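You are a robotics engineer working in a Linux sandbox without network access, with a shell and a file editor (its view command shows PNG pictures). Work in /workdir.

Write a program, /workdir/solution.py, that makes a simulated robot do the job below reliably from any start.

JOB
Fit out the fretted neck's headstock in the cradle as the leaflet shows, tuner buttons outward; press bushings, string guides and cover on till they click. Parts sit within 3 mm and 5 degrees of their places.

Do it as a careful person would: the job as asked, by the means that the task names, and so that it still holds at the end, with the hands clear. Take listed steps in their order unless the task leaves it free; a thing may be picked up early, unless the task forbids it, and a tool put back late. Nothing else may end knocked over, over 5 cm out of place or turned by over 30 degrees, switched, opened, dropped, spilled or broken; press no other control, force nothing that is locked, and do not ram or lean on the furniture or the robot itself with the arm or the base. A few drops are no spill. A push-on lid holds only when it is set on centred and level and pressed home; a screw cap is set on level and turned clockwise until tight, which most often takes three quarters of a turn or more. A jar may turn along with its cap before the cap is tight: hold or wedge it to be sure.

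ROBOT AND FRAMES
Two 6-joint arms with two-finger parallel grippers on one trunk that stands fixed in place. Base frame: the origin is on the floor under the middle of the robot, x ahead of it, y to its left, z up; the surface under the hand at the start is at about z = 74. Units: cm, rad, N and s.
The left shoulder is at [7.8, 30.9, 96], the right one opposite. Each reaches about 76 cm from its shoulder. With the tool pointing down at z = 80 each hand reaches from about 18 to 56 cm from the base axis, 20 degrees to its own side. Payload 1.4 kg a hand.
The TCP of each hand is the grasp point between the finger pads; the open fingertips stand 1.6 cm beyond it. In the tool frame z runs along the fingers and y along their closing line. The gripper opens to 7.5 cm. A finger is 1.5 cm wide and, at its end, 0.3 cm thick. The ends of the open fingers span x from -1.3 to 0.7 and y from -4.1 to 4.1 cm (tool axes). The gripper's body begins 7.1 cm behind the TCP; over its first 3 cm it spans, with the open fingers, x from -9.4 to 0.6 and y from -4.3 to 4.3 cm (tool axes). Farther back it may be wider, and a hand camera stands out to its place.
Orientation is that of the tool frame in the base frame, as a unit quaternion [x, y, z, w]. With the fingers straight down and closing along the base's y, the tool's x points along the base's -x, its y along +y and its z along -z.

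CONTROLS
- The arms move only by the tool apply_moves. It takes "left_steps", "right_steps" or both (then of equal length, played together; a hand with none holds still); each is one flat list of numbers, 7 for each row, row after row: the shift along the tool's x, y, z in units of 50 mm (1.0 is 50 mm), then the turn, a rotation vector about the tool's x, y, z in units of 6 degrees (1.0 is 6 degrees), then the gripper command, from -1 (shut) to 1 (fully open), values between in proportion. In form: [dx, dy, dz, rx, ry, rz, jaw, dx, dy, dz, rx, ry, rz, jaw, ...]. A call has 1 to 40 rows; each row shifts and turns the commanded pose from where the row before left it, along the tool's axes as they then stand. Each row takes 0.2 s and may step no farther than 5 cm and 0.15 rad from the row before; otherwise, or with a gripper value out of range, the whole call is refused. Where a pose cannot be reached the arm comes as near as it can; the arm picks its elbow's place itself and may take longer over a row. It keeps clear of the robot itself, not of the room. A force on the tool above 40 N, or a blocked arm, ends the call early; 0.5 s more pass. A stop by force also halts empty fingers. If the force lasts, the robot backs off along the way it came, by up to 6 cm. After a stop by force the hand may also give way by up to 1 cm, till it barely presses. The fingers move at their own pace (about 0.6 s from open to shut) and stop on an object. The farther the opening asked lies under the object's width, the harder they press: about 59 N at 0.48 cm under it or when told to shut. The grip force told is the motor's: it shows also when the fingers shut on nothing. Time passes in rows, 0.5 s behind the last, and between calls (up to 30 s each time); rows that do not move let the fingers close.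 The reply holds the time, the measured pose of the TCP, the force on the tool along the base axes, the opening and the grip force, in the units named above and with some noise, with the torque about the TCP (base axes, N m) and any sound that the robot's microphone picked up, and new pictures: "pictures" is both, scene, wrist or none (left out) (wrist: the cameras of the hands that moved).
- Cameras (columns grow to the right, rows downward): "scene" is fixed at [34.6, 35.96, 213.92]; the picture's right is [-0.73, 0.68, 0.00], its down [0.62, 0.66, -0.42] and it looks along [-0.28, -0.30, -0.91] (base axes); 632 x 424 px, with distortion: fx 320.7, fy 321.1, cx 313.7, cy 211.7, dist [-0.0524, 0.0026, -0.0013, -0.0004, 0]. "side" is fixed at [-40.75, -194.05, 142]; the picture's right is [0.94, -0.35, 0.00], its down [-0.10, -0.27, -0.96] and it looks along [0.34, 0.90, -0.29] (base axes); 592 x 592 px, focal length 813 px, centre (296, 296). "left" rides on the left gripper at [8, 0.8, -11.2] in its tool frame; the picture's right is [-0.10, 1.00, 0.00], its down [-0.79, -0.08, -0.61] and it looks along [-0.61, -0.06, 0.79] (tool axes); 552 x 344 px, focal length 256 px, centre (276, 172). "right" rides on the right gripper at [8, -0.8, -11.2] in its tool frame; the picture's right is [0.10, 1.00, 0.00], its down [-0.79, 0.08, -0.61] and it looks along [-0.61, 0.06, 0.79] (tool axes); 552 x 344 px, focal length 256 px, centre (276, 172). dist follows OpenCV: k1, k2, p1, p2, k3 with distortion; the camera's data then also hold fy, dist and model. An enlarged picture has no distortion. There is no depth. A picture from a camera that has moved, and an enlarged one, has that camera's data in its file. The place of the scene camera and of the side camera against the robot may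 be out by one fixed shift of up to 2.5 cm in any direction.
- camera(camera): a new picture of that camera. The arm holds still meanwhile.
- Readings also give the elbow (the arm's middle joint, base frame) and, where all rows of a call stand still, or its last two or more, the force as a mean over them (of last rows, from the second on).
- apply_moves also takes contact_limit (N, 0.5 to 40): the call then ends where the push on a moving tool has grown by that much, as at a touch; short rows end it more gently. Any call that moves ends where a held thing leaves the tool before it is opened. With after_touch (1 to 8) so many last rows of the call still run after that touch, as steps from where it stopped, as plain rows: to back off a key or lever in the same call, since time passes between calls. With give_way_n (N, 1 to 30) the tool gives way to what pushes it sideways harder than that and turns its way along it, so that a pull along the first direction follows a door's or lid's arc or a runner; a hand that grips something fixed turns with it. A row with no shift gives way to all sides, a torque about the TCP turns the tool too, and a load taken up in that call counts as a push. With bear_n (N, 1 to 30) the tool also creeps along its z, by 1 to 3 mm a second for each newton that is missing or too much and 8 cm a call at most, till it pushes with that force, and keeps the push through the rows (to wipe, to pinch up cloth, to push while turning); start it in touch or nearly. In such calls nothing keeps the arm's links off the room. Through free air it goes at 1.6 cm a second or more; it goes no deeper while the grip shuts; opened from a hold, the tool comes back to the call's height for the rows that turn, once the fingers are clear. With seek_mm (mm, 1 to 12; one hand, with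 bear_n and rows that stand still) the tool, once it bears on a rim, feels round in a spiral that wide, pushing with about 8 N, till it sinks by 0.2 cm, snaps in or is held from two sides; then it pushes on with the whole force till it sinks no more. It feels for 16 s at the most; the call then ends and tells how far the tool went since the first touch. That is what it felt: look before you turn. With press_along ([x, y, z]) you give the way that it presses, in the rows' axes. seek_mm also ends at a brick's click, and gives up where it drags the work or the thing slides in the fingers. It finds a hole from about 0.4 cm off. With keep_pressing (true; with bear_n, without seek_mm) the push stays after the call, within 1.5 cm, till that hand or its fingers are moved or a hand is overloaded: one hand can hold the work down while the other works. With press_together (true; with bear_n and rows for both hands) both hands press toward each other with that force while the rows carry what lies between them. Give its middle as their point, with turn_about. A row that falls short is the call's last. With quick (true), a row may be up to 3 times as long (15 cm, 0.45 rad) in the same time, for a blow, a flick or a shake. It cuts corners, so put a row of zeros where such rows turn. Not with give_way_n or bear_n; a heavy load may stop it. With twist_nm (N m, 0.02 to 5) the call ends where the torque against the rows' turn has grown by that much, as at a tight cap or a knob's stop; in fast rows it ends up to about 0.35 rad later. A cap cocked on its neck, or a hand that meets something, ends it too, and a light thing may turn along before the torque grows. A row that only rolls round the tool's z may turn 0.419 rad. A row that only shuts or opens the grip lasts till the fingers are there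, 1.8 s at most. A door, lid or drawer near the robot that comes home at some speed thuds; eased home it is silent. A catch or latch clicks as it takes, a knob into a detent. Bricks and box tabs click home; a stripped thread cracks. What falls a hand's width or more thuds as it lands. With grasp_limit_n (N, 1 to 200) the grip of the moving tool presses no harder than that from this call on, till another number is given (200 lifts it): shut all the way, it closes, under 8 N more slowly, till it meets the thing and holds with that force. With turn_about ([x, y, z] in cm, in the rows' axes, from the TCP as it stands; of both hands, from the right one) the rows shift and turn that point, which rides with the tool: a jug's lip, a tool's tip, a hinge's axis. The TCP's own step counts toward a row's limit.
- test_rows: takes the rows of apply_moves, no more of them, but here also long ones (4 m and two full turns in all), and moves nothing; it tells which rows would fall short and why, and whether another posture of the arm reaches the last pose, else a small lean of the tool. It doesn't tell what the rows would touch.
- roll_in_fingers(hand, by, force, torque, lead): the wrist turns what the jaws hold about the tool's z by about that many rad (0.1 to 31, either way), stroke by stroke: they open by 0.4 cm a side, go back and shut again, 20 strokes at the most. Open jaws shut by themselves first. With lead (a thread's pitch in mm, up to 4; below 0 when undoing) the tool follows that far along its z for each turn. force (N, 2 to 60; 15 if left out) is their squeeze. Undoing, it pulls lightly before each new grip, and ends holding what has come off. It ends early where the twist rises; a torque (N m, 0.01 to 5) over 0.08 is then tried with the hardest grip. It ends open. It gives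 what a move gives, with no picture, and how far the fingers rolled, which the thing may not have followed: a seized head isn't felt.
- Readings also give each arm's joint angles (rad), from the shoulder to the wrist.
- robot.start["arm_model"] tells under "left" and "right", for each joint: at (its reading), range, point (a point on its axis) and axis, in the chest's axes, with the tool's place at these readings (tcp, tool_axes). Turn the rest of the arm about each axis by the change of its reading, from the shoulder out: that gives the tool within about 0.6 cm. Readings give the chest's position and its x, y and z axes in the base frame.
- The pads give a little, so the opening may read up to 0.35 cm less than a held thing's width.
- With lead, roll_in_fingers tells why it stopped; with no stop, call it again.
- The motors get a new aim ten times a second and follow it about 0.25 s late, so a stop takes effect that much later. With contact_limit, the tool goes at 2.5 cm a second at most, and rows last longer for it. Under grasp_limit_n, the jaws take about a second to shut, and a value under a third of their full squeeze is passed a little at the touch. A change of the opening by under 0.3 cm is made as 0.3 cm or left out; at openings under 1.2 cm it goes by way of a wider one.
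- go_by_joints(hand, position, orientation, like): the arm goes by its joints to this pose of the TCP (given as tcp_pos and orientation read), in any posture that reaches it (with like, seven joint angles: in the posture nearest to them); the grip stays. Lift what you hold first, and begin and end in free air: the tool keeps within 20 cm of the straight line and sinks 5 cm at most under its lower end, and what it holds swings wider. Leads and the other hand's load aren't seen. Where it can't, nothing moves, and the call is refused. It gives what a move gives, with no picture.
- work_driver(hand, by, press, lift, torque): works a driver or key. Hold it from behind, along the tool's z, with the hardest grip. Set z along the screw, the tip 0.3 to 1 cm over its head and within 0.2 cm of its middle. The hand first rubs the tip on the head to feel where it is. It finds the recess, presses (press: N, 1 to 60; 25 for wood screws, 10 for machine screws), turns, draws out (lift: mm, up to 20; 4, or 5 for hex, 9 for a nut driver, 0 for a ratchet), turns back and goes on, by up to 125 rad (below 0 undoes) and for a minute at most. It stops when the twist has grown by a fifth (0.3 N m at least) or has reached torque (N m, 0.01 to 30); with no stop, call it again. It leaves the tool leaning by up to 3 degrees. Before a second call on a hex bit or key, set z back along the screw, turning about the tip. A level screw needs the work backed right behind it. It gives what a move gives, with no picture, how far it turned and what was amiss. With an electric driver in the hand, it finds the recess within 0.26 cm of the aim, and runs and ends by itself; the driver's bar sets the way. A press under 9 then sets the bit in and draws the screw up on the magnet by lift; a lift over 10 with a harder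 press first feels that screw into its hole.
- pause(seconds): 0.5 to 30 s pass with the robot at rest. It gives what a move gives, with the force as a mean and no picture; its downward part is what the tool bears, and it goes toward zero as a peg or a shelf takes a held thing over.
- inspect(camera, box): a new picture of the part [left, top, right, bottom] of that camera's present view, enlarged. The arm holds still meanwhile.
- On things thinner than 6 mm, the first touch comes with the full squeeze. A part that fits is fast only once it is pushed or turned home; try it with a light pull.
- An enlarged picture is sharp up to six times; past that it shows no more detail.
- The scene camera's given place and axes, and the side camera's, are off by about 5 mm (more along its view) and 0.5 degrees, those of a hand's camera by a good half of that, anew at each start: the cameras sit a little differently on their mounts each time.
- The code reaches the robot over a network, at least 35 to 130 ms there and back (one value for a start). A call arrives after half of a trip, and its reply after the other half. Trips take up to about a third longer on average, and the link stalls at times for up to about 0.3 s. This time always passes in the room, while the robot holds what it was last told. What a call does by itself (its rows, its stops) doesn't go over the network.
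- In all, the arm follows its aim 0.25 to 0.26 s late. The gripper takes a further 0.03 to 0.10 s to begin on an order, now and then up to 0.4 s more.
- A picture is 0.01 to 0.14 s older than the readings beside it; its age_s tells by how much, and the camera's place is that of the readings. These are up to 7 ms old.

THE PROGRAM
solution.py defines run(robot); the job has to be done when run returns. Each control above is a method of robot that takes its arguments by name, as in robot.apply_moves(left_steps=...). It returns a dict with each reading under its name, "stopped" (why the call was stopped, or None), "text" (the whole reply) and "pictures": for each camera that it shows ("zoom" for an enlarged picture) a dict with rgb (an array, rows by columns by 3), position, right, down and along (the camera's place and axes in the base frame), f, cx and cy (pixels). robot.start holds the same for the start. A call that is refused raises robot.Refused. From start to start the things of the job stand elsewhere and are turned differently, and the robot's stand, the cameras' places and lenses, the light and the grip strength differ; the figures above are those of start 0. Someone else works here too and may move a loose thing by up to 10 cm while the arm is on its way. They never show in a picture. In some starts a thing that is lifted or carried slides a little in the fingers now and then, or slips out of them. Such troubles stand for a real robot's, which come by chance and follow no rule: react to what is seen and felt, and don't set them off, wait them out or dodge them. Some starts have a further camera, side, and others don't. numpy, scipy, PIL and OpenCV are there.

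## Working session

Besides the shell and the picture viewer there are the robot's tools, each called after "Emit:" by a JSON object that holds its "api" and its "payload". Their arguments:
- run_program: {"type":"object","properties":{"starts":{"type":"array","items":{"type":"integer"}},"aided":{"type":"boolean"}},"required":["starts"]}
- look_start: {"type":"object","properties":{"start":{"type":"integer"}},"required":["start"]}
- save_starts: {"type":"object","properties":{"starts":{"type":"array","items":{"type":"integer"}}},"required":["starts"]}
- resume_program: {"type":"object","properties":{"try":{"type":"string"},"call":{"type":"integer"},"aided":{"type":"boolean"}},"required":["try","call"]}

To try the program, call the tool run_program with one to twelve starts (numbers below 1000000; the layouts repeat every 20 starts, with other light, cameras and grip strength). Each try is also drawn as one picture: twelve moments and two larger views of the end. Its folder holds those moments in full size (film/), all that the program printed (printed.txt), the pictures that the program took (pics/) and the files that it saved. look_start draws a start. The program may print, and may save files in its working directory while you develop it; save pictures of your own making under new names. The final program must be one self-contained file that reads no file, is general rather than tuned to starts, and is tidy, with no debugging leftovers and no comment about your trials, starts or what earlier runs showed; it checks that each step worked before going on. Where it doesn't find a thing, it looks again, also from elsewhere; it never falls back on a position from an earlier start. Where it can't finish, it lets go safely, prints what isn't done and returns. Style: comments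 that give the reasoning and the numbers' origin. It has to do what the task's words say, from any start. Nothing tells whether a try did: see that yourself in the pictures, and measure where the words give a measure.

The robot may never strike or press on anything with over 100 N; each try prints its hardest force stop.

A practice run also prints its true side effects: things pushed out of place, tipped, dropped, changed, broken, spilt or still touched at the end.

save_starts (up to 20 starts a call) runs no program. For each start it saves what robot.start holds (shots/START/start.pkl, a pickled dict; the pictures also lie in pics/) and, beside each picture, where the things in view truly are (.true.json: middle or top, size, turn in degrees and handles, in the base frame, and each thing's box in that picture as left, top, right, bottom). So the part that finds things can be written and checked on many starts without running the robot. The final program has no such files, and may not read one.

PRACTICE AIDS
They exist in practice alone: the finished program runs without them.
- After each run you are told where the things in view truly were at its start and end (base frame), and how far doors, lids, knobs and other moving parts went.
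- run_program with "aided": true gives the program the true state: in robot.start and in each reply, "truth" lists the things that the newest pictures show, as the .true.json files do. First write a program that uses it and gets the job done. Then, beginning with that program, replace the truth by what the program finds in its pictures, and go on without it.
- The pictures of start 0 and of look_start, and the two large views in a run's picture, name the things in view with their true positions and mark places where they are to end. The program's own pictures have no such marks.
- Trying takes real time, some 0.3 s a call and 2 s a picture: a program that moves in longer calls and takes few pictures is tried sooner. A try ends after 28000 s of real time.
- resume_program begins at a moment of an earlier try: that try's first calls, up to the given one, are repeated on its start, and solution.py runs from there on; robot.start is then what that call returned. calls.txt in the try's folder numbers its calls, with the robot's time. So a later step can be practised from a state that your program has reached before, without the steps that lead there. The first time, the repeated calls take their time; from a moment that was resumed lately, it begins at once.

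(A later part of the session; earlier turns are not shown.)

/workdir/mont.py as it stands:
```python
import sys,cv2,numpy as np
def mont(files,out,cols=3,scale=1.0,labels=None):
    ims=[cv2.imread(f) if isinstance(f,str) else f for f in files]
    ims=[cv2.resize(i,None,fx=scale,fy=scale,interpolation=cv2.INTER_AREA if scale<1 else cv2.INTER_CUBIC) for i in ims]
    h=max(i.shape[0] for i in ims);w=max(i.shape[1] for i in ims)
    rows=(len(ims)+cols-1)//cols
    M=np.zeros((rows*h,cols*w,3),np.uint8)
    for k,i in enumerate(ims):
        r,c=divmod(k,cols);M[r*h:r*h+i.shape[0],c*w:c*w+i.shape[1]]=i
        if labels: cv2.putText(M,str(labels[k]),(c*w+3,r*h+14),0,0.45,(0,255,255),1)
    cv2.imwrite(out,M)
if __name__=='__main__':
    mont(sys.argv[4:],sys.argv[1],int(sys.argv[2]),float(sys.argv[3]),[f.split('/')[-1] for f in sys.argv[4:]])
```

View /workdir/v/a.png

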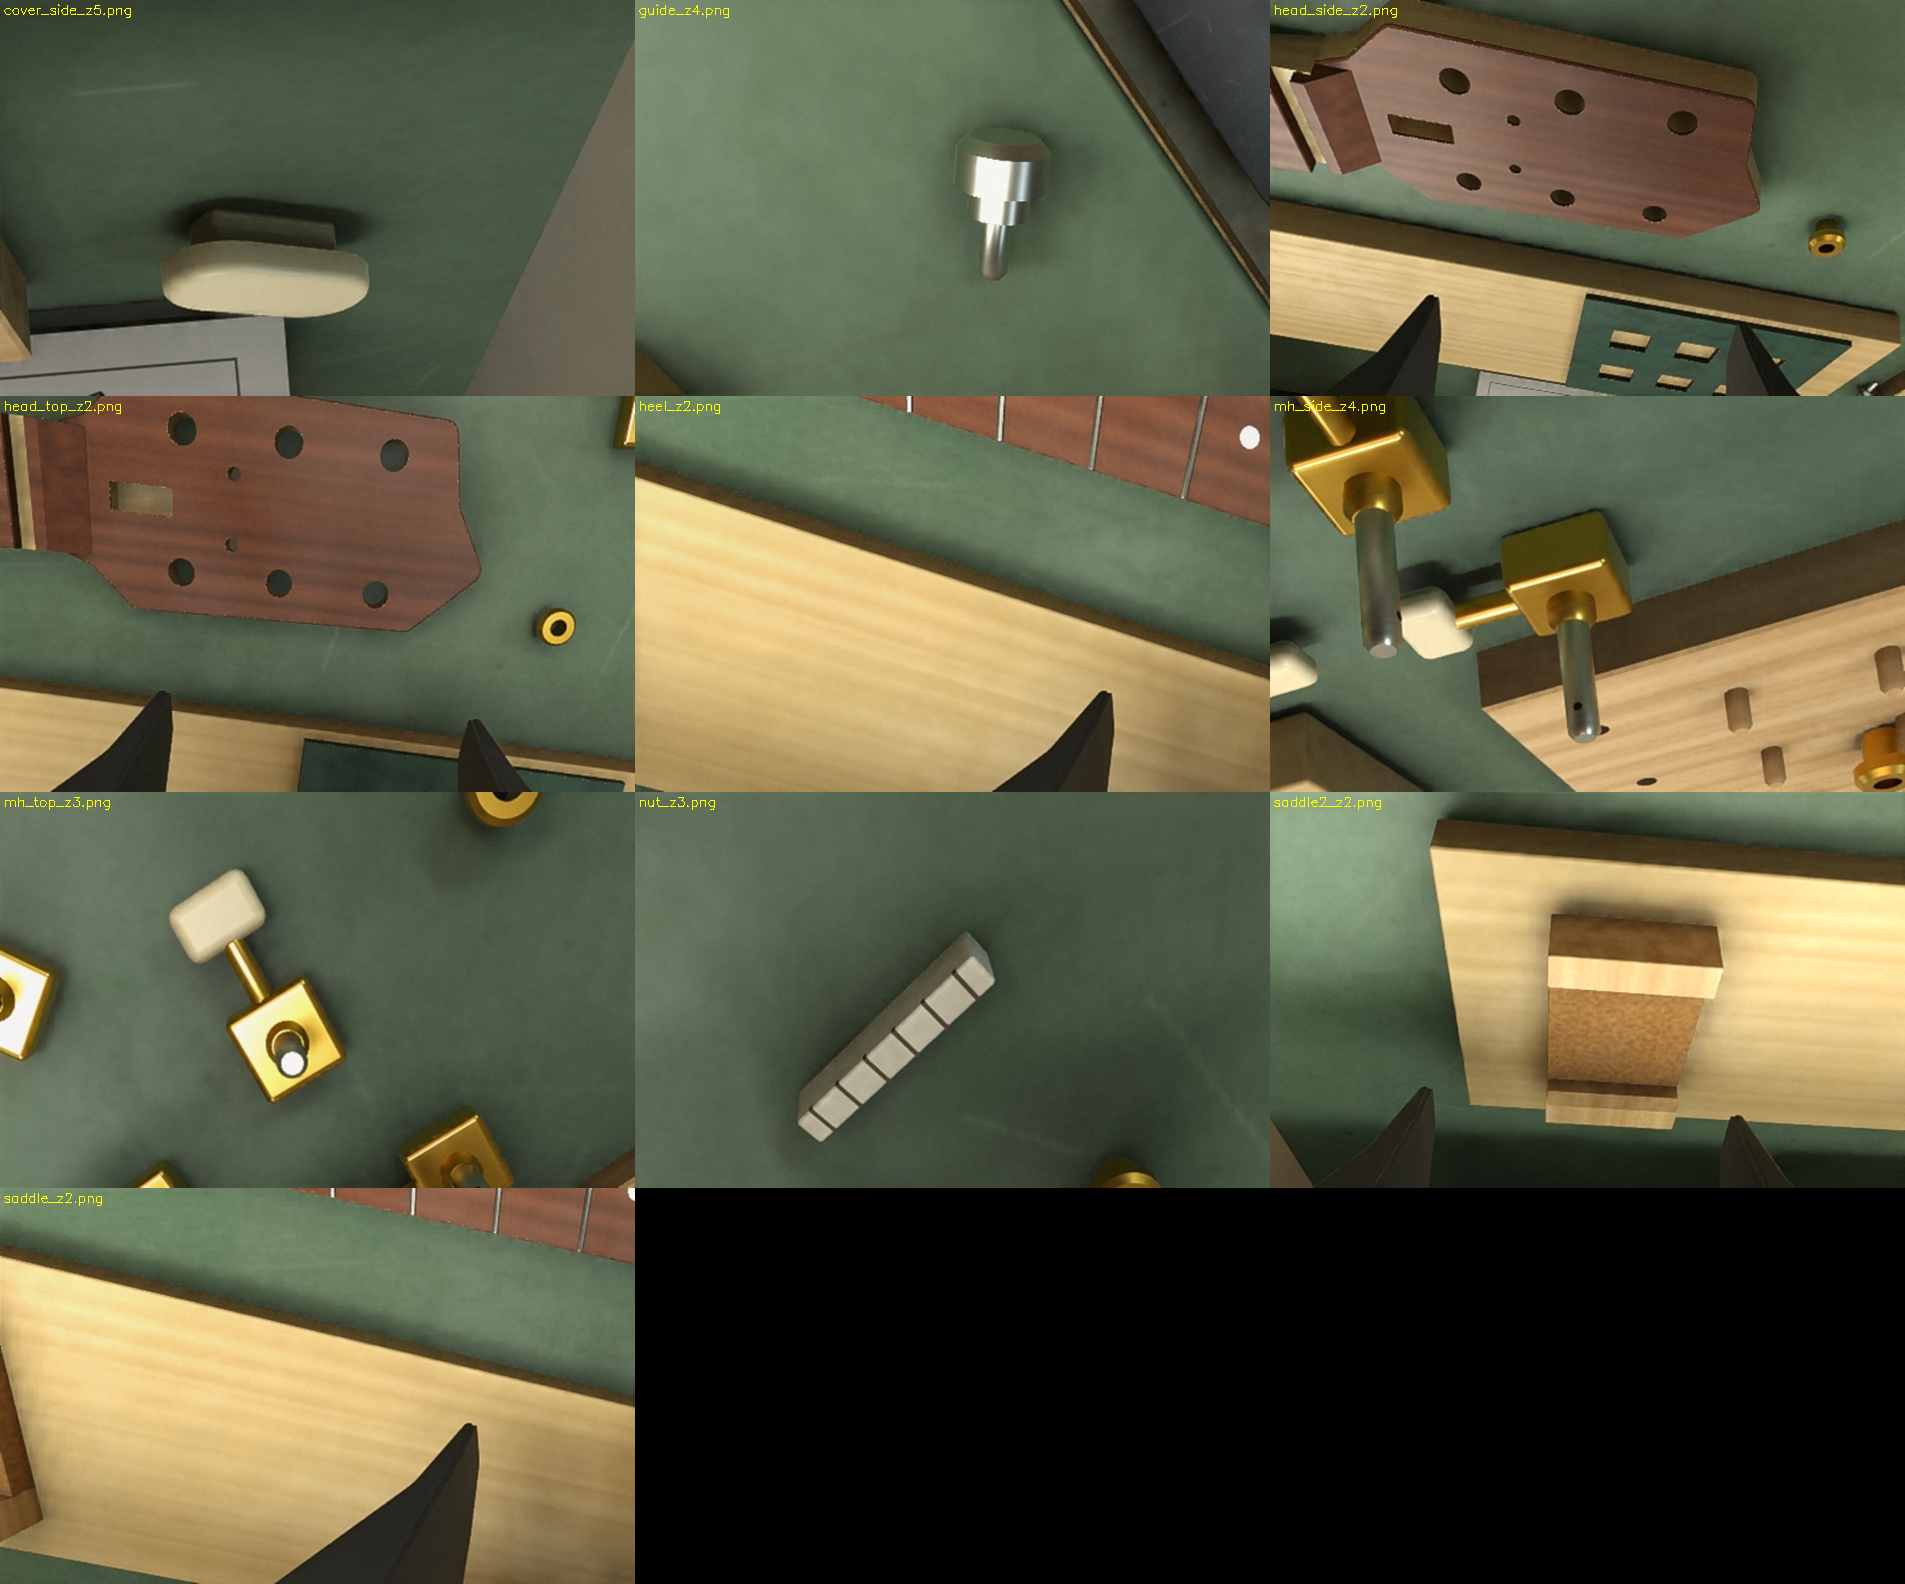

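```bash
cd /workdir
cat > solution.py <<'E'
import numpy as np, cv2, pickle, json, time
from scipy.spatial.transform import Rotation as R
def run(robot):
    log=[]
    def mv(rows,tag,**k):
        t=time.time()
        r=robot.apply_moves(left_steps=[float(x) for row in rows for x in row],pictures='none',**k)
        q=R.from_quat(r['left_orientation'])
        e=(q*R.from_quat([0,1,0,0]).inv()).as_rotvec(degrees=True)
        print(tag,r['time_s'],r['left_tcp_pos'],np.round(e,1),r['left_contact_force'],r['left_width'],r['stopped'])
        return r
    def sh(d,n=1,j=1): # base shift, tool down
        return [[-d[0]/5/n,d[1]/5/n,-d[2]/5/n,0,0,0,j]]*n
    mv(sh([0,0,0]),'zero');mv(sh([0,0,0]),'zero')
    mv(sh([14,-30,-12],10),'go')
    mv(sh([0,0,0]),'zero');mv(sh([0,0,0],5),'zero')
    for ax in range(3):
        for s in (1,-1):
            for i in range(6):
                d=[0,0,0];d[ax]=0.2*s
                mv(sh(d),'xyz'[ax]+'%+d'%s)
    for ax in range(3):
        for s in (1,-1):
            d=[0,0,0];d[ax]=3*s
            mv(sh(d,2),'big'+'xyz'[ax]+'%+d'%s)
    r=mv(sh([0,0,0]),'zero'); print(r['text'])
    print(robot.test_rows(left_steps=[-6,0,0,0,0,0,1]))
E
```

```text
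(no output)
```

Emit:
{"api": "run_program", "payload": {"starts": [0], "aided": true}}

```text
start 0: the program ran to its end; ended at 41 s after 49 calls; force stops 0; side effects: none; picture: runs/006_start0/film.png
truly, at the start (base frame, cm): fretted neck middle [33.9, -36.1, 75.3], turned -88.0 degrees; machine head middle [33.2, 12.6, 75.9], turned 84.0 degrees; machine head middle [23.9, -0.7, 75.9], turned -11.0 degrees; machine head middle [28.1, 2.1, 75.9], turned 6.0 degrees; machine head middle [28.9, 7.5, 75.9], turned 118.0 degrees; machine head middle [38.9, 12.7, 75.9], turned 175.0 degrees; machine head middle [37.0, 7.5, 75.9], turned -92.0 degrees; slotted bone nut middle [27.6, 16.6, 74.6], turned -170.0 degrees; tuner bushing middle [53.2, 13.9, 76.0], turned 82.0 degrees; tuner bushing middle [33.0, 18.6, 74.6], turned -13.0 degrees; tuner bushing middle [30.5, 26.6, 74.6], turned 153.0 degrees; tuner bushing middle [47.9, 18.3, 76.0], turned -47.0 degrees; tuner bushing middle [35.8, -0.4, 74.6], turned -67.0 degrees; tuner bushing middle [38.4, 23.0, 74.6], turned 98.0 degrees; string guide middle [24.0, -15.7, 74.6], turned 45.0 degrees; string guide middle [50.2, 10.1, 74.5], turned -145.0 degrees
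truly, at the end (base frame, cm): fretted neck middle [33.9, -36.1, 75.3], turned -88.0 degrees; machine head middle [33.2, 12.6, 75.9], turned 84.0 degrees; machine head middle [23.9, -0.7, 75.9], turned -11.0 degrees; machine head middle [28.1, 2.1, 75.9], turned 6.0 degrees; machine head middle [28.9, 7.5, 75.9], turned 118.0 degrees; machine head middle [38.9, 12.7, 75.9], turned 175.0 degrees; machine head middle [37.0, 7.5, 75.9], turned -92.0 degrees; slotted bone nut middle [27.6, 16.6, 74.6], turned -170.0 degrees; tuner bushing middle [53.2, 13.9, 76.0], turned 82.0 degrees; tuner bushing middle [33.0, 18.6, 74.6], turned -13.0 degrees; tuner bushing middle [30.5, 26.6, 74.6], turned 153.0 degrees; tuner bushing middle [47.9, 18.3, 76.0], turned -47.0 degrees; tuner bushing middle [35.8, -0.4, 74.6], turned -67.0 degrees; tuner bushing middle [38.4, 23.0, 74.6], turned 98.0 degrees; string guide middle [24.0, -15.7, 74.6], turned 45.0 degrees; string guide middle [50.2, 10.1, 74.5], turned -145.0 degrees
fall short: row 1 (row 1: joint 4 at its end (1 is at the shoulder); short by 22.9 cm and 0.0 rad; no clear posture reaches the last pose from here)', 'left hand would fall short': 'row 1 (row 1: joint 4 at its end (1 is at the shoulder); short by 22.9 cm and 0.0 rad; no clear posture reaches the last pose from here)', 'truth': [{'name': 'fretted neck', 'centre': [33.9, -36.1, 75.3], 'size': [64.1, 8.0, 2.5], 'yaw': -88.0, 'tilt': 0, 'foot_top_z': [74.0, 76.5]}, {'name': 'machine head', 'centre': [33.2, 12.6, 75.9], 'size': [2.0, 4.4, 3.8], 'yaw': 84.0, 'tilt': 0, 'foot_top_z': [74.0, 77.8]}, {'name': 'machine head', 'centre': [23.9, -0.7, 75.9], 'size': [2.0, 4.4, 3.8], 'yaw': -11.0, 'tilt': 0, 'foot_top_z': [74.0, 77.8]}, {'name': 'machine head', 'centre':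 [28.1, 2.1, 75.9], 'size': [2.0, 4.4, 3.8], 'yaw': 6.0, 'tilt': 0, 'foot_top_z': [74.0, 77.8]}, {'name': 'machine head', 'centre': [28.9, 7.5, 75.9], 'size': [2.0, 4.4, 3.8], 'yaw': 118.0, 'tilt': 0, 'foot_top_z': [74.0, 77.8]}, {'name': 'machine head', 'centre': [38.9, 12.7, 75.9], 'size': [2.0, 4.4, 3.8], 'yaw': 175.0, 'tilt': 0, 'foot_top_z': [74.0, 77.8]}, {'name': 'machine head', 'centre': [37.0, 7.5, 75.9], 'size': [2.0, 4.4, 3.8], 'yaw': -92.0, 'tilt': 0, 'foot_top_z': [74.0, 77.8]}, {'name': 'slotted bone nut', 'centre': [27.6, 16.6, 74.6], 'size': [0.6, 4.3, 1.2], 'yaw': -170.0, 'tilt': 0, 'foot_top_z': [74.0, 75.1]}, {'name': 'tuner bushing', 'centre': [53.2, 13.9, 76.0], 'size': [1.5, 1.5, 1.2], 'yaw': 82.0, 'tilt': 0, 'foot_top_z': [75.4, 76.6]}, {'name': 'tuner bushing', 'centre': [33.0, 18.6, 74.6], 'size': [1.5, 1.5, 1.2], 'yaw': -13.0, 'tilt': 0, 'foot_top_z': [74.0, 75.2]}, {'name': 'tuner bushing', 'centre': [30.5, 26.6, 74.6], 'size': [1.5, 1.5, 1.2], 'yaw': 153.0, 'tilt': 0, 'foot_top_z': [74.0, 75.2]}, {'name': 'tuner bushing', 'centre': [47.9, 18.3, 76.0], 'size': [1.5, 1.5, 1.2], 'yaw': -47.0, 'tilt': 0, 'foot_top_z': [75.4, 76.6]}, {'name': 'tuner bushing', 'centre': [35.8, -0.4, 74.6], 'size': [1.5, 1.5, 1.2], 'yaw': -67.0, 'tilt': 0, 'foot_top_z': [74.0, 75.2]}, {'name': 'tuner bushing', 'centre': [38.4, 23.0, 74.6], 'size': [1.5, 1.5, 1.2], 'yaw': 98.0, 'tilt': 0, 'foot_top_z': [74.0, 75.2]}, {'name': 'string guide', 'centre': [24.0, -15.7, 74.6], 'size': [1.2, 1.2, 1.7], 'yaw': 45.0, 'tilt': 90, 'foot_top_z': [74.0, 75.2]}, {'name': 'string guide', 'centre': [50.2, 10.1, 74.5], 'size': [1.2, 1.2, 1.7], 'yaw': -145.0, 'tilt': 69, 'foot_top_z': [73.5, 75.4]}], 'pictures': {}}
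```

```bash
cd /workdir/runs/006_start0; head -48 printed.txt | cut -c1-110
```

```text
zero 0.8 [27.97, 44.02, 100.88] [0.6 0.5 0.8] [0.3, 1.3, 0.0] 7.5 None
zero 1.6 [27.97, 44.02, 100.88] [0.6 0.5 0.8] [0.0, 0.2, -0.7] 7.5 None
go 4.1 [41.89, 14.69, 88.69] [ 0.1  0.3 -0.6] [-6.8, 2.7, -1.4] 7.5 None
zero 4.9 [41.96, 14.52, 88.72] [0.  0.1 0.1] [-8.7, 3.3, -1.4] 7.5 None
zero 6.5 [41.98, 14.51, 88.73] [0.  0.1 0.1] [-8.5, 3.9, -1.5] 7.5 None
x+1 7.2 [42.43, 14.4, 88.85] [-0.1 -0.5  0.2] [-8.5, 3.7, -2.1] 7.5 None
x+1 8.0 [42.54, 14.35, 88.87] [-0.1 -0.2  0.2] [-8.9, 4.0, -1.2] 7.5 None
x+1 8.8 [42.75, 14.33, 88.89] [-0.1 -0.2  0.2] [-9.4, 4.6, -1.5] 7.5 None
x+1 9.6 [43.0, 14.25, 88.96] [-0.1 -0.5  0.2] [-10.1, 3.7, -2.2] 7.5 None
x+1 10.3 [43.11, 14.25, 88.87] [-0.1 -0.3  0.2] [-9.6, 2.9, -1.5] 7.5 None
x+1 11.1 [43.38, 14.17, 88.95] [-0.1 -0.3  0.3] [-10.5, 3.4, -2.0] 7.5 None
x-1 11.9 [43.41, 14.14, 88.99] [-0.1 -0.3  0.3] [-3.3, 0.7, -0.7] 7.5 None
x-1 12.7 [43.42, 14.12, 89.0] [-0.1 -0.3  0.3] [1.8, -0.1, 1.0] 7.5 None
x-1 13.4 [43.05, 14.22, 88.68] [0.1 0.2 0.2] [4.8, -1.8, 1.8] 7.5 None
x-1 14.2 [42.69, 14.33, 88.39] [0.3 1.1 0.2] [5.8, -2.4, 1.9] 7.5 None
x-1 15.0 [42.37, 14.4, 88.11] [0.7 1.7 0.1] [7.1, -2.3, 1.2] 7.5 None
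x-1 15.8 [42.18, 14.43, 87.86] [0.8 1.9 0.1] [7.7, -3.5, 0.0] 7.5 None
y+1 16.5 [42.09, 14.56, 87.7] [0.9 2.2 0.2] [7.4, -3.3, -0.2] 7.5 None
y+1 17.3 [42.12, 14.61, 87.7] [0.9 2.2 0.3] [8.7, -4.4, 0.7] 7.5 None
y+1 18.1 [41.94, 14.71, 87.56] [1.  2.4 0.3] [9.2, -4.2, 1.0] 7.5 None
y+1 18.8 [41.98, 14.83, 87.62] [0.9 2.3 0.5] [9.6, -3.7, 0.3] 7.5 None
y+1 19.6 [42.03, 15.11, 87.65] [0.9 2.3 0.8] [9.0, -3.4, 0.3] 7.5 None
y+1 20.4 [41.99, 15.2, 87.65] [0.9 2.3 0.9] [9.3, -4.0, 0.1] 7.5 None
y-1 21.1 [41.95, 15.23, 87.68] [0.9 2.3 1. ] [6.8, -3.2, 0.3] 7.5 None
y-1 21.9 [41.91, 15.16, 87.68] [0.9 2.3 0.9] [4.7, -1.9, -0.6] 7.5 None
y-1 22.7 [41.87, 15.06, 87.68] [0.9 2.3 0.8] [1.9, -1.2, -0.6] 7.5 None
y-1 23.4 [41.85, 15.02, 87.68] [0.9 2.3 0.7] [0.6, -0.3, -1.7] 7.5 None
y-1 24.2 [41.8, 14.97, 87.68] [0.9 2.3 0.7] [-0.3, 1.2, -2.1] 7.5 None
y-1 25.0 [41.77, 14.8, 87.7] [0.9 2.3 0.3] [-1.9, 2.2, -1.9] 7.5 None
z+1 25.8 [41.87, 14.73, 87.83] [0.8 2.1 0.5] [-3.4, 2.9, -2.8] 7.5 None
z+1 26.5 [41.98, 14.7, 87.92] [0.8 1.9 0.5] [-3.5, 1.7, -2.9] 7.5 None
z+1 27.3 [42.01, 14.68, 88.01] [0.7 1.8 0.3] [-3.1, 1.6, -2.9] 7.5 None
z+1 28.1 [42.12, 14.62, 88.28] [0.6 1.6 0.3] [-3.6, 1.8, -3.5] 7.5 None
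z+1 28.9 [42.11, 14.62, 88.45] [0.7 1.7 0.5] [-3.7, 2.4, -2.5] 7.5 None
z+1 29.6 [42.01, 14.64, 88.53] [0.8 1.9 0.5] [-2.8, 2.0, -4.0] 7.5 None
z-1 30.4 [42.0, 14.59, 88.54] [0.8 1.9 0.5] [-1.0, 1.5, -2.7] 7.5 None
z-1 31.1 [42.01, 14.59, 88.53] [0.8 1.9 0.5] [-1.9, 1.3, -1.6] 7.5 None
z-1 31.9 [42.05, 14.57, 88.52] [0.7 1.8 0.5] [2.8, -1.0, -0.6] 7.5 None
z-1 32.7 [42.09, 14.57, 88.53] [0.7 1.7 0.5] [5.5, -1.3, -0.3] 7.5 None
z-1 33.5 [42.16, 14.53, 88.5] [0.6 1.5 0.5] [4.6, -0.4, 0.6] 7.5 None
z-1 34.2 [42.28, 14.45, 88.46] [0.5 1.3 0.5] [3.6, -1.5, 0.0] 7.5 None
bigx+1 35.2 [45.48, 13.86, 88.89] [-0.3 -1.1  1. ] [-10.2, 3.1, -3.1] 7.5 None
bigx-1 36.2 [41.81, 14.64, 87.83] [1.1 3.  0.5] [8.7, -3.0, 0.3] 7.5 None
bigy+1 37.1 [41.95, 17.14, 87.81] [0.9 2.3 1.7] [9.6, -2.8, -0.3] 7.5 None
bigy-1 38.1 [42.29, 14.44, 88.61] [ 0.  -0.1 -0.1] [-6.3, 1.9, -1.3] 7.5 None
bigz+1 39.1 [42.56, 14.28, 91.21] [ 0.  -0.2  0.2] [-6.4, 2.8, -2.4] 7.5 None
bigz-1 40.1 [42.31, 14.38, 89.57] [0.1 0.1 0.2] [0.9, 0.2, 3.3] 7.5 None
zero 40.8 [42.58, 14.27, 89.53] [-0.1 -0.5  0.2] [0.8, 0.1, 3.0] 7.5 None
```

```bash
cd /workdir; mkdir -p dev; cat > dev/kin.py <<'E'
import numpy as np
from scipy.spatial.transform import Rotation as Rot
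def rv(v): return Rot.from_rotvec(v).as_matrix()
def rlog(M): return Rot.from_matrix(M).as_rotvec()
def axrot(a,t):
    c,s=np.cos(t),np.sin(t);x,y,z=a
    K=np.array([[0,-z,y],[z,0,-x],[-y,x,0]])
    return np.eye(3)+s*K+(1-c)*K@K
def T_(R,p):
    T=np.eye(4);T[:3,:3]=R;T[:3,3]=p;return T
IDX=[0,1,3,4,5,6]
class Kin:
    def __init__(s,m,chest):
        s.at=np.array(m['at'])[IDX];s.rng=np.array(m['range'])[IDX]
        s.pt=np.array(m['point'])[IDX]+chest;a=np.array(m['axis'])[IDX];s.ax=a/np.linalg.norm(a,axis=1)[:,None]
        U,_,V=np.linalg.svd(np.array(m['tool_axes']).T)
        s.T0=T_(U@V,np.array(m['tcp'])+chest)
    def fk(s,q,jac=False):
        R=np.eye(3);p=np.zeros(3);A=[];P=[]
        for i in range(6):
            A.append(R@s.ax[i]);P.append(R@s.pt[i]+p)
            Ri=axrot(s.ax[i],q[i]-s.at[i]);p=R@(s.pt[i]-Ri@s.pt[i])+p;R=R@Ri
        T=T_(R,p)@s.T0
        if not jac: return T
        A=np.array(A);P=np.array(P)
        return T,np.vstack([np.cross(A,T[:3,3]-P).T,A.T])
    def ik(s,T,q):
        q=np.array(q,float)
        for i in range(60):
            F,J=s.fk(q,True);e=np.r_[T[:3,3]-F[:3,3],20*rlog(T[:3,:3]@F[:3,:3].T)];J[3:]*=20
            if np.abs(e).max()<1e-4:break
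            d=np.linalg.solve(J.T@J+1e-2*np.eye(6),J.T@e);q=q+d*min(1,0.4/np.abs(d).max())
        return q,np.abs(e).max()
E
cat > body.py <<'E'
import pickle
def run(robot):
    st=robot.start
    K=Kin(st['arm_model']['left'],np.array([0,0,96.]))
    log=[]
    def pose(r): return T_(Rot.from_quat(r['left_orientation']).as_matrix(),r['left_tcp_pos'])
    C=[pose(st)];qc=[K.ik(C[0],K.at)[0]]
    def goq(qs,tag,**k):
        rows=[]
        for q in qs:
            T=K.fk(q);D=np.linalg.inv(C[0])@T
            rows+=list(D[:3,3]/5)+list(np.degrees(rlog(D[:3,:3]))/6)+[1];C[0]=T
        qc[0]=qs[-1]
        r=robot.apply_moves(left_steps=[float(x) for x in rows],pictures='none',**k)
        r.pop('truth',None)
        log.append((tag,qs[-1].copy(),r))
    def lin(q1,n): return [qc[0]+(q1-qc[0])*(i+1)/n for i in range(n)]
    D=np.diag([-1.,1,-1])
    for P,pitch in (([35,15,88],0),([52,5,88],25)):
        q0,e=K.ik(T_(rv([0,-np.radians(pitch),0])@D,P),qc[0]);print(q0,e)
        goq(lin(q0,14),'go');goq([q0],'zero')
        # all joints together: triangle wave in fine steps
        amp=np.array([0.04,0.04,0.04,0.06,0.06,0.06])
        for u in list(np.arange(1,9)/8)+list(np.arange(7,-9,-1)/8)+list(np.arange(-7,1)/8):
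            goq([q0+amp*u],'tri')
        for u in (1,-1,0.6,-0.6,1,-1,0):
            goq(lin(q0+amp*u,3),'big');goq([qc[0]]*3,'wait')
    pickle.dump((st['arm_model'],log),open('log.pkl','wb'))
E
cat dev/kin.py body.py > solution.py
```

```text
(no output)
```

Emit:
{"api": "run_program", "payload": {"starts": [0]}}

```text
start 0: the program ran to its end; ended at 92 s after 96 calls; force stops 0; side effects: none; picture: runs/007_start0/film.png
truly, at the start (base frame, cm): fretted neck middle [33.9, -36.1, 75.3], turned -88.0 degrees; machine head middle [33.2, 12.6, 75.9], turned 84.0 degrees; machine head middle [23.9, -0.7, 75.9], turned -11.0 degrees; machine head middle [28.1, 2.1, 75.9], turned 6.0 degrees; machine head middle [28.9, 7.5, 75.9], turned 118.0 degrees; machine head middle [38.9, 12.7, 75.9], turned 175.0 degrees; machine head middle [37.0, 7.5, 75.9], turned -92.0 degrees; slotted bone nut middle [27.6, 16.6, 74.6], turned -170.0 degrees; tuner bushing middle [53.2, 13.9, 76.0], turned 82.0 degrees; tuner bushing middle [33.0, 18.6, 74.6], turned -13.0 degrees; tuner bushing middle [30.5, 26.6, 74.6], turned 153.0 degrees; tuner bushing middle [47.9, 18.3, 76.0], turned -47.0 degrees; tuner bushing middle [35.8, -0.4, 74.6], turned -67.0 degrees; tuner bushing middle [38.4, 23.0, 74.6], turned 98.0 degrees; string guide middle [24.0, -15.7, 74.6], turned 45.0 degrees; string guide middle [50.2, 10.1, 74.5], turned -145.0 degrees
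truly, at the end (base frame, cm): fretted neck middle [33.9, -36.1, 75.3], turned -88.0 degrees; machine head middle [33.2, 12.6, 75.9], turned 84.0 degrees; machine head middle [23.9, -0.7, 75.9], turned -11.0 degrees; machine head middle [28.1, 2.1, 75.9], turned 6.0 degrees; machine head middle [28.9, 7.5, 75.9], turned 118.0 degrees; machine head middle [38.9, 12.7, 75.9], turned 175.0 degrees; machine head middle [37.0, 7.5, 75.9], turned -92.0 degrees; slotted bone nut middle [27.6, 16.6, 74.6], turned -170.0 degrees; tuner bushing middle [53.2, 13.9, 76.0], turned 82.0 degrees; tuner bushing middle [33.0, 18.6, 74.6], turned -13.0 degrees; tuner bushing middle [30.5, 26.6, 74.6], turned 153.0 degrees; tuner bushing middle [47.9, 18.3, 76.0], turned -47.0 degrees; tuner bushing middle [35.8, -0.4, 74.6], turned -67.0 degrees; tuner bushing middle [38.4, 23.0, 74.6], turned 98.0 degrees; string guide middle [24.0, -15.7, 74.6], turned 45.0 degrees; string guide middle [50.2, 10.1, 74.5], turned -145.0 degrees
[0.42206711 0.41802137 1.71976465 1.00374345 1.57079689 0.42197723] 2.7666129710723908e-05
[0.52701536 0.84619346 1.03249658 0.87971955 1.78498988 0.48522556] 3.220965822947619e-06
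```

```bash
cd /workdir; cat > an.py <<'E'
import sys,pickle;sys.path.insert(0,'dev')
from kin import *
np.set_printoptions(precision=1,suppress=True,linewidth=200,formatter={'float':lambda x:'%6.1f'%x})
am,log=pickle.load(open(sys.argv[1]+'/log.pkl','rb'))
K=Kin(am['left'],np.array([0,0,96.]))
q0=None
for tag,qc,r in log:
    q=np.array(r['left_joint angles'])[IDX]
    T=T_(Rot.from_quat(r['left_orientation']).as_matrix(),r['left_tcp_pos'])
    F,J=K.fk(q,True)
    J[:3]/=100
    tau=J.T@np.r_[r['left_contact_force'],r['left_moment']]
    if tag=='go':q0=qc
    print(tag[:3],'%5.1f'%r['time_s'],'c%4.0f'%((qc-q0)[0]*1000),'q-qc',(q-qc)*1000,'tau',np.array2string(tau,formatter={'float':lambda x:'%5.2f'%x}),'fk %.2f'%np.linalg.norm(F[:3,3]-T[:3,3]))
E
python3 an.py runs/007_start0
```

```text
go   3.4 c   0 q-qc [  -0.1  -20.0  -12.8   22.3   -1.8  -22.0] tau [-0.04 -0.48 -0.48 -0.02  0.08 -0.11] fk 0.06
zer   4.2 c   0 q-qc [   1.9  -20.0  -12.8   14.3   -1.8  -12.0] tau [-0.22 -0.69 -0.43  0.20  0.08 -0.10] fk 0.03
tri   4.9 c   5 q-qc [  -1.1  -25.0  -10.8    6.8   -7.3   -8.5] tau [-0.15 -0.76 -0.35  0.26  0.02 -0.12] fk 0.04
tri   5.7 c  10 q-qc [  -6.1  -25.0   -8.8    0.3  -14.8  -13.0] tau [-0.40 -0.85 -0.56  0.11  0.11 -0.12] fk 0.04
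tri   6.5 c  15 q-qc [  -6.1  -19.0  -11.8   -5.2  -13.3  -11.5] tau [-0.22 -0.57 -0.32  0.06  0.03 -0.09] fk 0.05
tri   7.2 c  20 q-qc [  -9.1  -19.0  -16.8  -10.7  -19.8  -16.0] tau [-0.19 -0.72 -0.52  0.01  0.03 -0.11] fk 0.06
tri   8.0 c  25 q-qc [  -5.1  -19.0  -11.8  -13.2  -15.3  -12.5] tau [-0.04 -0.37  0.23  0.43 -0.03 -0.09] fk 0.04
tri   8.8 c  30 q-qc [  -9.1  -20.0  -14.8  -11.7  -16.8  -13.0] tau [-0.44 -0.91 -0.67 -0.01  0.16 -0.15] fk 0.05
tri   9.6 c  35 q-qc [  -7.1  -18.0  -17.8  -11.2  -14.3  -11.5] tau [-0.42 -1.00 -0.71  0.04  0.15 -0.14] fk 0.06
tri  10.3 c  40 q-qc [  -8.1  -22.0  -12.8  -14.7  -17.8  -18.0] tau [-0.32 -0.77 -0.43  0.11  0.10 -0.14] fk 0.03
tri  11.1 c  35 q-qc [  -5.1  -17.0   -7.8   -7.2  -10.3  -10.5] tau [-0.11 -0.50  0.16  0.46  0.03 -0.10] fk 0.03
tri  11.9 c  30 q-qc [  -0.1  -12.0   -2.8    0.3   -2.8   -3.0] tau [ 0.01 -0.24  0.33  0.47 -0.07 -0.03] fk 0.03
tri  12.7 c  25 q-qc [   2.9   -7.0    0.2    7.8    4.7    4.5] tau [ 0.04 -0.11  0.16  0.25 -0.08  0.00] fk 0.05
tri  13.4 c  20 q-qc [   4.9   -2.0    5.2   13.3    8.2   11.0] tau [ 0.50  0.48  1.14  0.72 -0.16  0.03] fk 0.06
tri  14.2 c  15 q-qc [   5.9    3.0   10.2   15.8   12.7   12.5] tau [ 0.13  0.30  0.80  0.55 -0.01  0.03] fk 0.06
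tri  15.0 c  10 q-qc [   5.9    7.0   15.2   14.3   13.2   12.0] tau [ 0.41  0.77  0.88  0.28 -0.15  0.12] fk 0.03
tri  15.8 c   5 q-qc [   7.9   12.0   13.2   18.8   16.7   12.5] tau [ 0.19  0.98  1.46  0.67 -0.01  0.03] fk 0.03
tri  16.5 c   0 q-qc [  10.9   17.0   15.2   17.3   19.2   14.0] tau [ 0.26  1.00  1.27  0.48 -0.05  0.12] fk 0.03
tri  17.3 c  -5 q-qc [   8.9   22.0   20.2   14.8   19.7   14.5] tau [ 0.06  1.16  1.18  0.26  0.06  0.08] fk 0.04
tri  18.2 c -10 q-qc [   8.9   25.0   13.2   18.3   15.2   15.0] tau [ 0.14  1.06  0.42 -0.38  0.04  0.11] fk 0.05
tri  18.9 c -15 q-qc [   6.9   25.0   18.2   16.8   15.7   15.5] tau [ 0.09  0.77  0.35 -0.19  0.05  0.14] fk 0.01
tri  19.7 c -20 q-qc [   7.9   24.0   21.2   16.3   18.2   18.0] tau [ 0.06  1.03  0.69 -0.02  0.09  0.09] fk 0.04
tri  20.5 c -25 q-qc [  10.9   28.0   19.2   17.8   19.7   15.5] tau [ 0.19  0.89  0.37 -0.25 -0.03  0.16] fk 0.02
tri  21.3 c -30 q-qc [   5.9   31.0   13.2   20.3   13.2   12.0] tau [ 0.12  0.94  0.33 -0.30  0.02  0.09] fk 0.04
tri  22.0 c -35 q-qc [   8.9   31.0   18.2   17.8   19.7   17.5] tau [ 0.36  1.13  0.62 -0.15 -0.06  0.10] fk 0.04
tri  22.8 c -40 q-qc [   4.9   29.0   16.2   16.3   16.2   13.0] tau [ 0.29  1.23  0.58 -0.26 -0.05  0.15] fk 0.06
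tri  23.6 c -35 q-qc [   1.9   22.0   11.2    6.8    6.7    4.5] tau [ 0.03  0.33 -0.41 -0.58  0.04  0.02] fk 0.04
tri  24.4 c -30 q-qc [   0.9   17.0    6.2   -0.7    1.2   -3.0] tau [-0.21  0.63  0.64  0.12  0.16 -0.07] fk 0.02
tri  25.1 c -25 q-qc [  -3.1   12.0    1.2   -8.2   -4.3   -9.5] tau [ 0.12  0.11 -0.33 -0.41 -0.06 -0.07] fk 0.04
tri  25.9 c -20 q-qc [  -4.1    7.0   -3.8  -13.7   -9.8  -13.0] tau [-0.42 -0.02 -0.21 -0.26  0.19 -0.14] fk 0.06
tri  26.8 c -15 q-qc [  -6.1    2.0   -8.8  -18.2  -12.3  -17.5] tau [-0.46 -0.68 -1.33 -0.78  0.15 -0.08] fk 0.06
tri  27.6 c -10 q-qc [  -5.1   -1.0  -11.8  -14.7  -10.8  -11.0] tau [-0.31 -0.68 -1.20 -0.69  0.06 -0.10] fk 0.06
tri  28.3 c  -5 q-qc [  -5.1   -6.0  -16.8  -13.2  -13.3  -13.5] tau [-0.29 -0.57 -0.75 -0.34  0.05 -0.09] fk 0.04
tri  29.3 c   0 q-qc [  -7.1  -11.0  -10.8  -15.7  -17.8  -15.0] tau [-0.20 -0.77 -0.76 -0.19  0.01 -0.07] fk 0.04
big  30.4 c  40 q-qc [  -5.1  -23.0  -10.8  -14.7  -17.8  -18.0] tau [-0.05 -0.64 -0.58 -0.10 -0.03 -0.09] fk 0.07
wai  31.6 c  40 q-qc [  -5.1  -20.0   -8.8   -7.7  -14.8  -14.0] tau [-0.09 -0.46 -0.18  0.13  0.01 -0.11] fk 0.06
big  32.8 c -40 q-qc [   6.9   22.0   15.2   21.3   25.2   25.0] tau [ 0.12  1.05  0.93  0.15  0.06  0.08] fk 0.04
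wai  34.0 c -40 q-qc [   6.9   22.0   13.2   18.3   16.2   17.0] tau [ 0.55  1.35  0.87 -0.05 -0.15  0.14] fk 0.03
big  35.1 c  24 q-qc [  -6.1  -16.0  -13.8  -13.7  -23.8  -20.0] tau [-0.01 -0.44 -0.18  0.09 -0.04 -0.11] fk 0.02
wai  36.3 c  24 q-qc [  -6.1  -16.0  -13.8   -9.7  -16.8  -13.0] tau [-0.22 -0.83 -1.00 -0.33  0.01 -0.07] fk 0.04
big  37.5 c -24 q-qc [   6.9   23.0   21.2   22.3   22.2   22.0] tau [ 0.06  1.31  0.95 -0.00  0.06  0.10] fk 0.05
wai  38.6 c -24 q-qc [   6.9   21.0   18.2   18.3   17.2   17.0] tau [ 0.19  0.97  1.01  0.29  0.02  0.09] fk 0.03
big  39.8 c  40 q-qc [  -6.1  -25.0   -8.8  -14.7  -23.8  -19.0] tau [-0.32 -0.63 -0.56 -0.09  0.10 -0.08] fk 0.05
wai  41.0 c  40 q-qc [  -6.1  -25.0   -7.8  -11.7  -17.8  -13.0] tau [-0.44 -0.62 -0.65 -0.20  0.16 -0.13] fk 0.03
big  42.2 c -40 q-qc [   4.9   25.0   15.2   19.3   25.2   22.0] tau [ 0.00  0.99  0.68  0.01  0.14  0.06] fk 0.05
wai  43.3 c -40 q-qc [   4.9   25.0   13.2   16.3   16.2   12.0] tau [ 0.01  0.72  0.42 -0.06  0.11  0.08] fk 0.04
big  44.5 c   0 q-qc [  -3.1  -13.0  -17.8  -13.7  -17.8  -15.0] tau [-0.11 -0.88 -0.92 -0.28 -0.05 -0.04] fk 0.03
wai  45.7 c   0 q-qc [  -3.1  -13.0  -14.8  -12.7  -11.8  -12.0] tau [-0.46 -0.62 -0.79 -0.33  0.12 -0.09] fk 0.04
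go  49.0 c   0 q-qc [  -2.0  -29.2   23.5   17.3  -19.0  -14.2] tau [-0.33  1.60  3.47  2.96  0.08 -0.35] fk 0.02
zer  49.8 c   0 q-qc [  -2.0  -29.2   23.5   17.3  -13.0  -12.2] tau [-0.48  1.63  3.37  2.82  0.11 -0.35] fk 0.06
tri  50.7 c   5 q-qc [  -7.0  -27.2   16.5    6.8  -19.5  -14.7] tau [-1.00  1.81  3.61  2.96  0.24 -0.35] fk 0.06
tri  51.5 c  10 q-qc [  -3.0  -29.2    9.5    0.3  -15.0  -13.2] tau [-0.33 -0.10  0.80  0.96  0.06 -0.22] fk 0.06
tri  52.2 c  15 q-qc [  -3.0  -32.2    4.5   -7.2  -13.5  -11.7] tau [-0.70  0.08  0.85  0.88  0.18 -0.20] fk 0.01
tri  53.0 c  20 q-qc [  -4.0  -35.2    6.5  -14.7  -19.0  -11.2] tau [ 0.02 -1.45 -1.08 -0.38 -0.03 -0.04] fk 0.07
tri  53.8 c  25 q-qc [  -4.0  -33.2    5.5  -22.2  -19.5  -14.7] tau [-0.47 -0.25  0.73  0.91  0.12 -0.20] fk 0.02
tri  54.5 c  30 q-qc [  -5.0  -30.2    3.5  -18.7  -20.0  -10.2] tau [-0.06 -0.89 -0.80 -0.40 -0.03 -0.05] fk 0.03
tri  55.5 c  35 q-qc [  -5.0  -33.2    5.5  -21.2  -18.5  -13.7] tau [-0.50 -0.47  0.25  0.53  0.10 -0.17] fk 0.05
tri  56.3 c  40 q-qc [  -7.0  -31.2   -0.5  -21.7  -19.0  -16.2] tau [-0.23 -0.94 -0.32  0.17  0.05 -0.10] fk 0.07
tri  57.0 c  35 q-qc [  -2.0  -26.2    5.5  -10.2  -10.5   -8.7] tau [-0.61  0.93  2.20  1.84  0.15 -0.22] fk 0.03
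tri  57.8 c  30 q-qc [  -0.0  -21.2   10.5   -2.7   -3.0   -3.2] tau [-0.46  1.60  3.10  2.45  0.14 -0.29] fk 0.04
tri  58.6 c  25 q-qc [   3.0  -16.2   15.5    4.8    3.5    4.3] tau [-0.16  1.14  1.98  1.53 -0.00 -0.14] fk 0.03
tri  59.4 c  20 q-qc [   6.0  -11.2   20.5   12.3   11.0    9.8] tau [-0.03  1.10  2.08  1.69  0.03 -0.08] fk 0.08
tri  60.1 c  15 q-qc [   4.0   -8.2   24.5   17.8   11.5   14.3] tau [-0.32  1.58  2.49  1.86  0.09 -0.06] fk 0.05
tri  60.9 c  10 q-qc [   8.0   -3.2   20.5   20.3   13.0   14.8] tau [ 0.34  1.82  2.81  2.10 -0.11 -0.11] fk 0.09
tri  61.7 c   5 q-qc [   9.0    1.8   23.5   14.8   15.5   13.3] tau [ 0.46  1.31  1.57  0.99 -0.13  0.05] fk 0.05
tri  62.5 c   0 q-qc [   7.0    6.8   28.5   14.3   16.0   15.8] tau [ 0.19  1.59  1.89  1.20 -0.06 -0.00] fk 0.02
tri  63.2 c  -5 q-qc [   7.0   10.8   23.5   17.8   14.5   14.3] tau [ 0.47  1.46  1.63  0.99 -0.15  0.04] fk 0.05
tri  64.0 c -10 q-qc [   8.0   15.8   17.5   16.3   12.0   14.8] tau [ 0.09  1.34  1.26  0.67 -0.01  0.02] fk 0.04
tri  64.8 c -15 q-qc [   8.0   20.8   22.5   11.8   15.5   12.3] tau [ 0.17  0.92  0.29 -0.15 -0.06  0.11] fk 0.08
tri  65.6 c -20 q-qc [   6.0   23.8    3.5   19.3   15.0   17.8] tau [ 0.84  1.24  0.99  0.42 -0.24  0.08] fk 0.06
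tri  66.3 c -25 q-qc [   6.0   28.8    8.5   21.8   13.5   13.3] tau [ 0.29  0.49 -0.78 -1.11 -0.09  0.20] fk 0.06
tri  67.1 c -30 q-qc [   9.0   31.8   13.5   15.3   16.0   11.8] tau [ 0.61  1.02 -0.01 -0.58 -0.19  0.21] fk 0.04
tri  67.9 c -35 q-qc [   9.0   36.8    9.5   20.8   18.5   16.3] tau [-0.05  2.10  1.52  0.55  0.05  0.01] fk 0.03
tri  68.6 c -40 q-qc [   7.0   39.8   14.5   25.3   13.0   17.8] tau [-0.01  1.18  0.47 -0.12  0.02  0.12] fk 0.05
tri  69.4 c -35 q-qc [   4.0   31.8    7.5   12.8    5.5   10.3] tau [-0.14  1.10  0.05 -0.55 -0.04  0.11] fk 0.10
tri  70.2 c -30 q-qc [  -0.0   28.8    2.5    5.3   -2.0    2.8] tau [-0.11  0.20 -1.06 -1.28  0.01  0.18] fk 0.06
tri  71.0 c -25 q-qc [  -3.0   23.8   -2.5   -1.2   -7.5   -4.7] tau [ 0.39 -0.42 -1.61 -1.57 -0.15  0.15] fk 0.04
tri  71.7 c -20 q-qc [  -6.0   18.8   -5.5   -8.7  -15.0  -10.2] tau [-0.48 -0.36 -1.56 -1.57  0.08  0.03] fk 0.04
tri  72.5 c -15 q-qc [  -6.0   13.8   -6.5  -16.2  -17.5  -10.7] tau [ 0.12 -1.09 -2.61 -2.32 -0.09  0.16] fk 0.01
tri  73.3 c -10 q-qc [  -6.0    8.8  -11.5  -18.7  -18.0  -13.2] tau [-0.11 -1.22 -2.45 -2.11 -0.04  0.11] fk 0.04
tri  74.0 c  -5 q-qc [  -4.0    4.8  -13.5  -15.2  -12.5  -11.7] tau [-0.06 -1.39 -2.21 -1.70 -0.01  0.08] fk 0.03
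tri  74.8 c   0 q-qc [  -9.0   -0.2   -7.5  -17.7  -19.0  -14.2] tau [ 0.01 -1.56 -2.17 -1.55 -0.07  0.07] fk 0.06
big  76.1 c  40 q-qc [  -7.0  -27.2  -18.5   -7.7  -23.0  -14.2] tau [-0.14 -1.65 -1.13 -0.33  0.03 -0.04] fk 0.05
wai  77.3 c  40 q-qc [  -7.0  -27.2  -14.5   -7.7  -19.0  -13.2] tau [-0.94 -1.58 -1.11 -0.34  0.28 -0.14] fk 0.08
big  78.6 c -40 q-qc [   5.0   38.8   19.5   16.3   20.0   19.8] tau [ 0.50  1.89  0.96  0.04 -0.14  0.12] fk 0.04
wai  79.8 c -40 q-qc [   5.0   38.8   18.5   13.3   12.0   10.8] tau [-0.10  1.10  0.01 -0.55  0.06  0.11] fk 0.05
big  81.2 c  24 q-qc [  -3.0  -20.2  -14.5  -11.7  -20.0  -13.2] tau [-0.02 -1.36 -1.19 -0.55 -0.02 -0.01] fk 0.03
wai  82.4 c  24 q-qc [  -3.0  -20.2   -9.5  -11.7  -18.0  -13.2] tau [ 0.30 -1.20 -1.15 -0.60 -0.15  0.00] fk 0.02
big  83.5 c -24 q-qc [   5.0   22.8   14.5   25.3   17.0   16.8] tau [ 0.17  1.58  1.64  0.99 -0.08 -0.01] fk 0.05
wai  84.7 c -24 q-qc [   5.0   22.8   12.5   22.3   12.0   11.8] tau [ 0.20  1.87  1.86  1.03 -0.06  0.02] fk 0.05
big  85.9 c  40 q-qc [  -5.0  -24.2   -6.5  -23.7  -26.0  -21.2] tau [-0.18 -0.77 -0.11  0.29  0.05 -0.12] fk 0.06
wai  87.0 c  40 q-qc [  -3.0  -24.2   -6.5  -17.7  -19.0  -16.2] tau [ 0.52 -0.90 -0.45 -0.01 -0.23 -0.05] fk 0.07
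big  88.2 c -40 q-qc [   2.0   31.8   21.5   26.3   24.0   23.8] tau [-0.25  2.04  1.15  0.15  0.03  0.07] fk 0.04
wai  89.4 c -40 q-qc [   2.0   29.8   16.5   21.3   13.0   14.8] tau [ 0.08  2.41  1.35  0.20 -0.01  0.09] fk 0.06
big  90.6 c   0 q-qc [  -2.0   -6.2   -4.5  -19.7  -20.0  -16.2] tau [-0.18 -0.96 -1.06 -0.65  0.01 -0.03] fk 0.06
wai  91.7 c   0 q-qc [  -2.0   -6.2   -4.5   -6.7  -19.0  -12.2] tau [-0.10  0.39  0.75  0.59 -0.02 -0.14] fk 0.04
```

```bash
cd /workdir; cat > an2.py <<'E'
import sys,pickle;sys.path.insert(0,'dev')
from kin import *
np.set_printoptions(precision=2,suppress=True,linewidth=200)
am,log=pickle.load(open(sys.argv[1]+'/log.pkl','rb'))
K=Kin(am['left'],np.array([0,0,96.]))
for lam in (0,0.003,0.01,0.03,0.05,0.1):
  A=[];b=[]
  for tag,qc,r in log:
    q=np.array(r['left_joint angles'])[IDX]
    F,J=K.fk(q,True);J[:3]/=100
    M=np.linalg.solve(J@J.T+lam**2*np.eye(6),J)*(q-qc)
    w=np.array([1,1,1,30,30,30.])
    A.append(M*w[:,None]);b.append(np.r_[r['left_contact_force'],r['left_moment']]*w)
  x=np.linalg.lstsq(np.vstack(A),np.concatenate(b),rcond=None)[0]
  res=(np.vstack(A)@x-np.concatenate(b)).reshape(-1,6)
  print(lam,x,res[:48].std(0),res[48:].std(0))
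E
python3 an2.py runs/007_start0; tail -20 runs/006_start0/printed.txt | cut -c1-200 | head -18
```

```text
0 [4.86 0.91 0.12 1.28 2.   5.08] [1.39 0.67 2.36 0.91 1.22 0.78] [4.44 2.75 2.1  0.92 1.09 0.85]
0.003 [4.86 0.91 0.12 1.28 2.   5.08] [1.39 0.67 2.36 0.91 1.22 0.78] [4.44 2.75 2.1  0.92 1.09 0.85]
0.01 [4.87 0.93 0.12 1.29 2.   5.09] [1.39 0.67 2.36 0.91 1.21 0.78] [4.44 2.75 2.1  0.92 1.1  0.85]
0.03 [4.9  1.08 0.17 1.4  2.02 5.13] [1.39 0.67 2.35 0.91 1.17 0.78] [4.43 2.75 2.1  0.92 1.11 0.85]
0.05 [4.93 1.39 0.31 1.62 2.05 5.21] [1.39 0.67 2.35 0.9  1.1  0.78] [4.42 2.74 2.09 0.94 1.13 0.86]
0.1 [4.9  2.76 1.82 2.61 2.24 5.5 ] [1.37 0.68 2.31 0.88 0.99 0.78] [4.37 2.72 2.05 1.   1.22 0.87]
left_contact_force: [0.8, 0.1, 3.0]
left_mean force: [0.88, 0.08, 2.84]
left_moment: [-0.03, 0.08, -0.07]
left_width: 7.5
left_finger_force: 0.1
left_joint angles: [0.367, 0.681, 0.0, 1.246, 1.206, 1.571, 0.37]
left_elbow: [23.4, 23.3, 116.49]
right_tcp_pos: [29.77, -14.61, 98.81]
right_orientation: [-0.006, 1.0, 0.005, -0.003]
right_contact_force: [0.2, 0.8, -0.2]
right_mean force: [0.01, 0.07, -0.34]
right_moment: [0.04, 0.01, -0.01]
right_width: 7.5
right_finger_force: 0.1
right_joint angles: [0.494, 0.188, 0.0, 1.588, 1.365, 1.559, 0.482]
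right_elbow: [12.12, -26.72, 121.89]
left joints allow a turn about the tool's z of: [2.443, -1.571]
chest position: [0.01, 0.01, 95.99]
```

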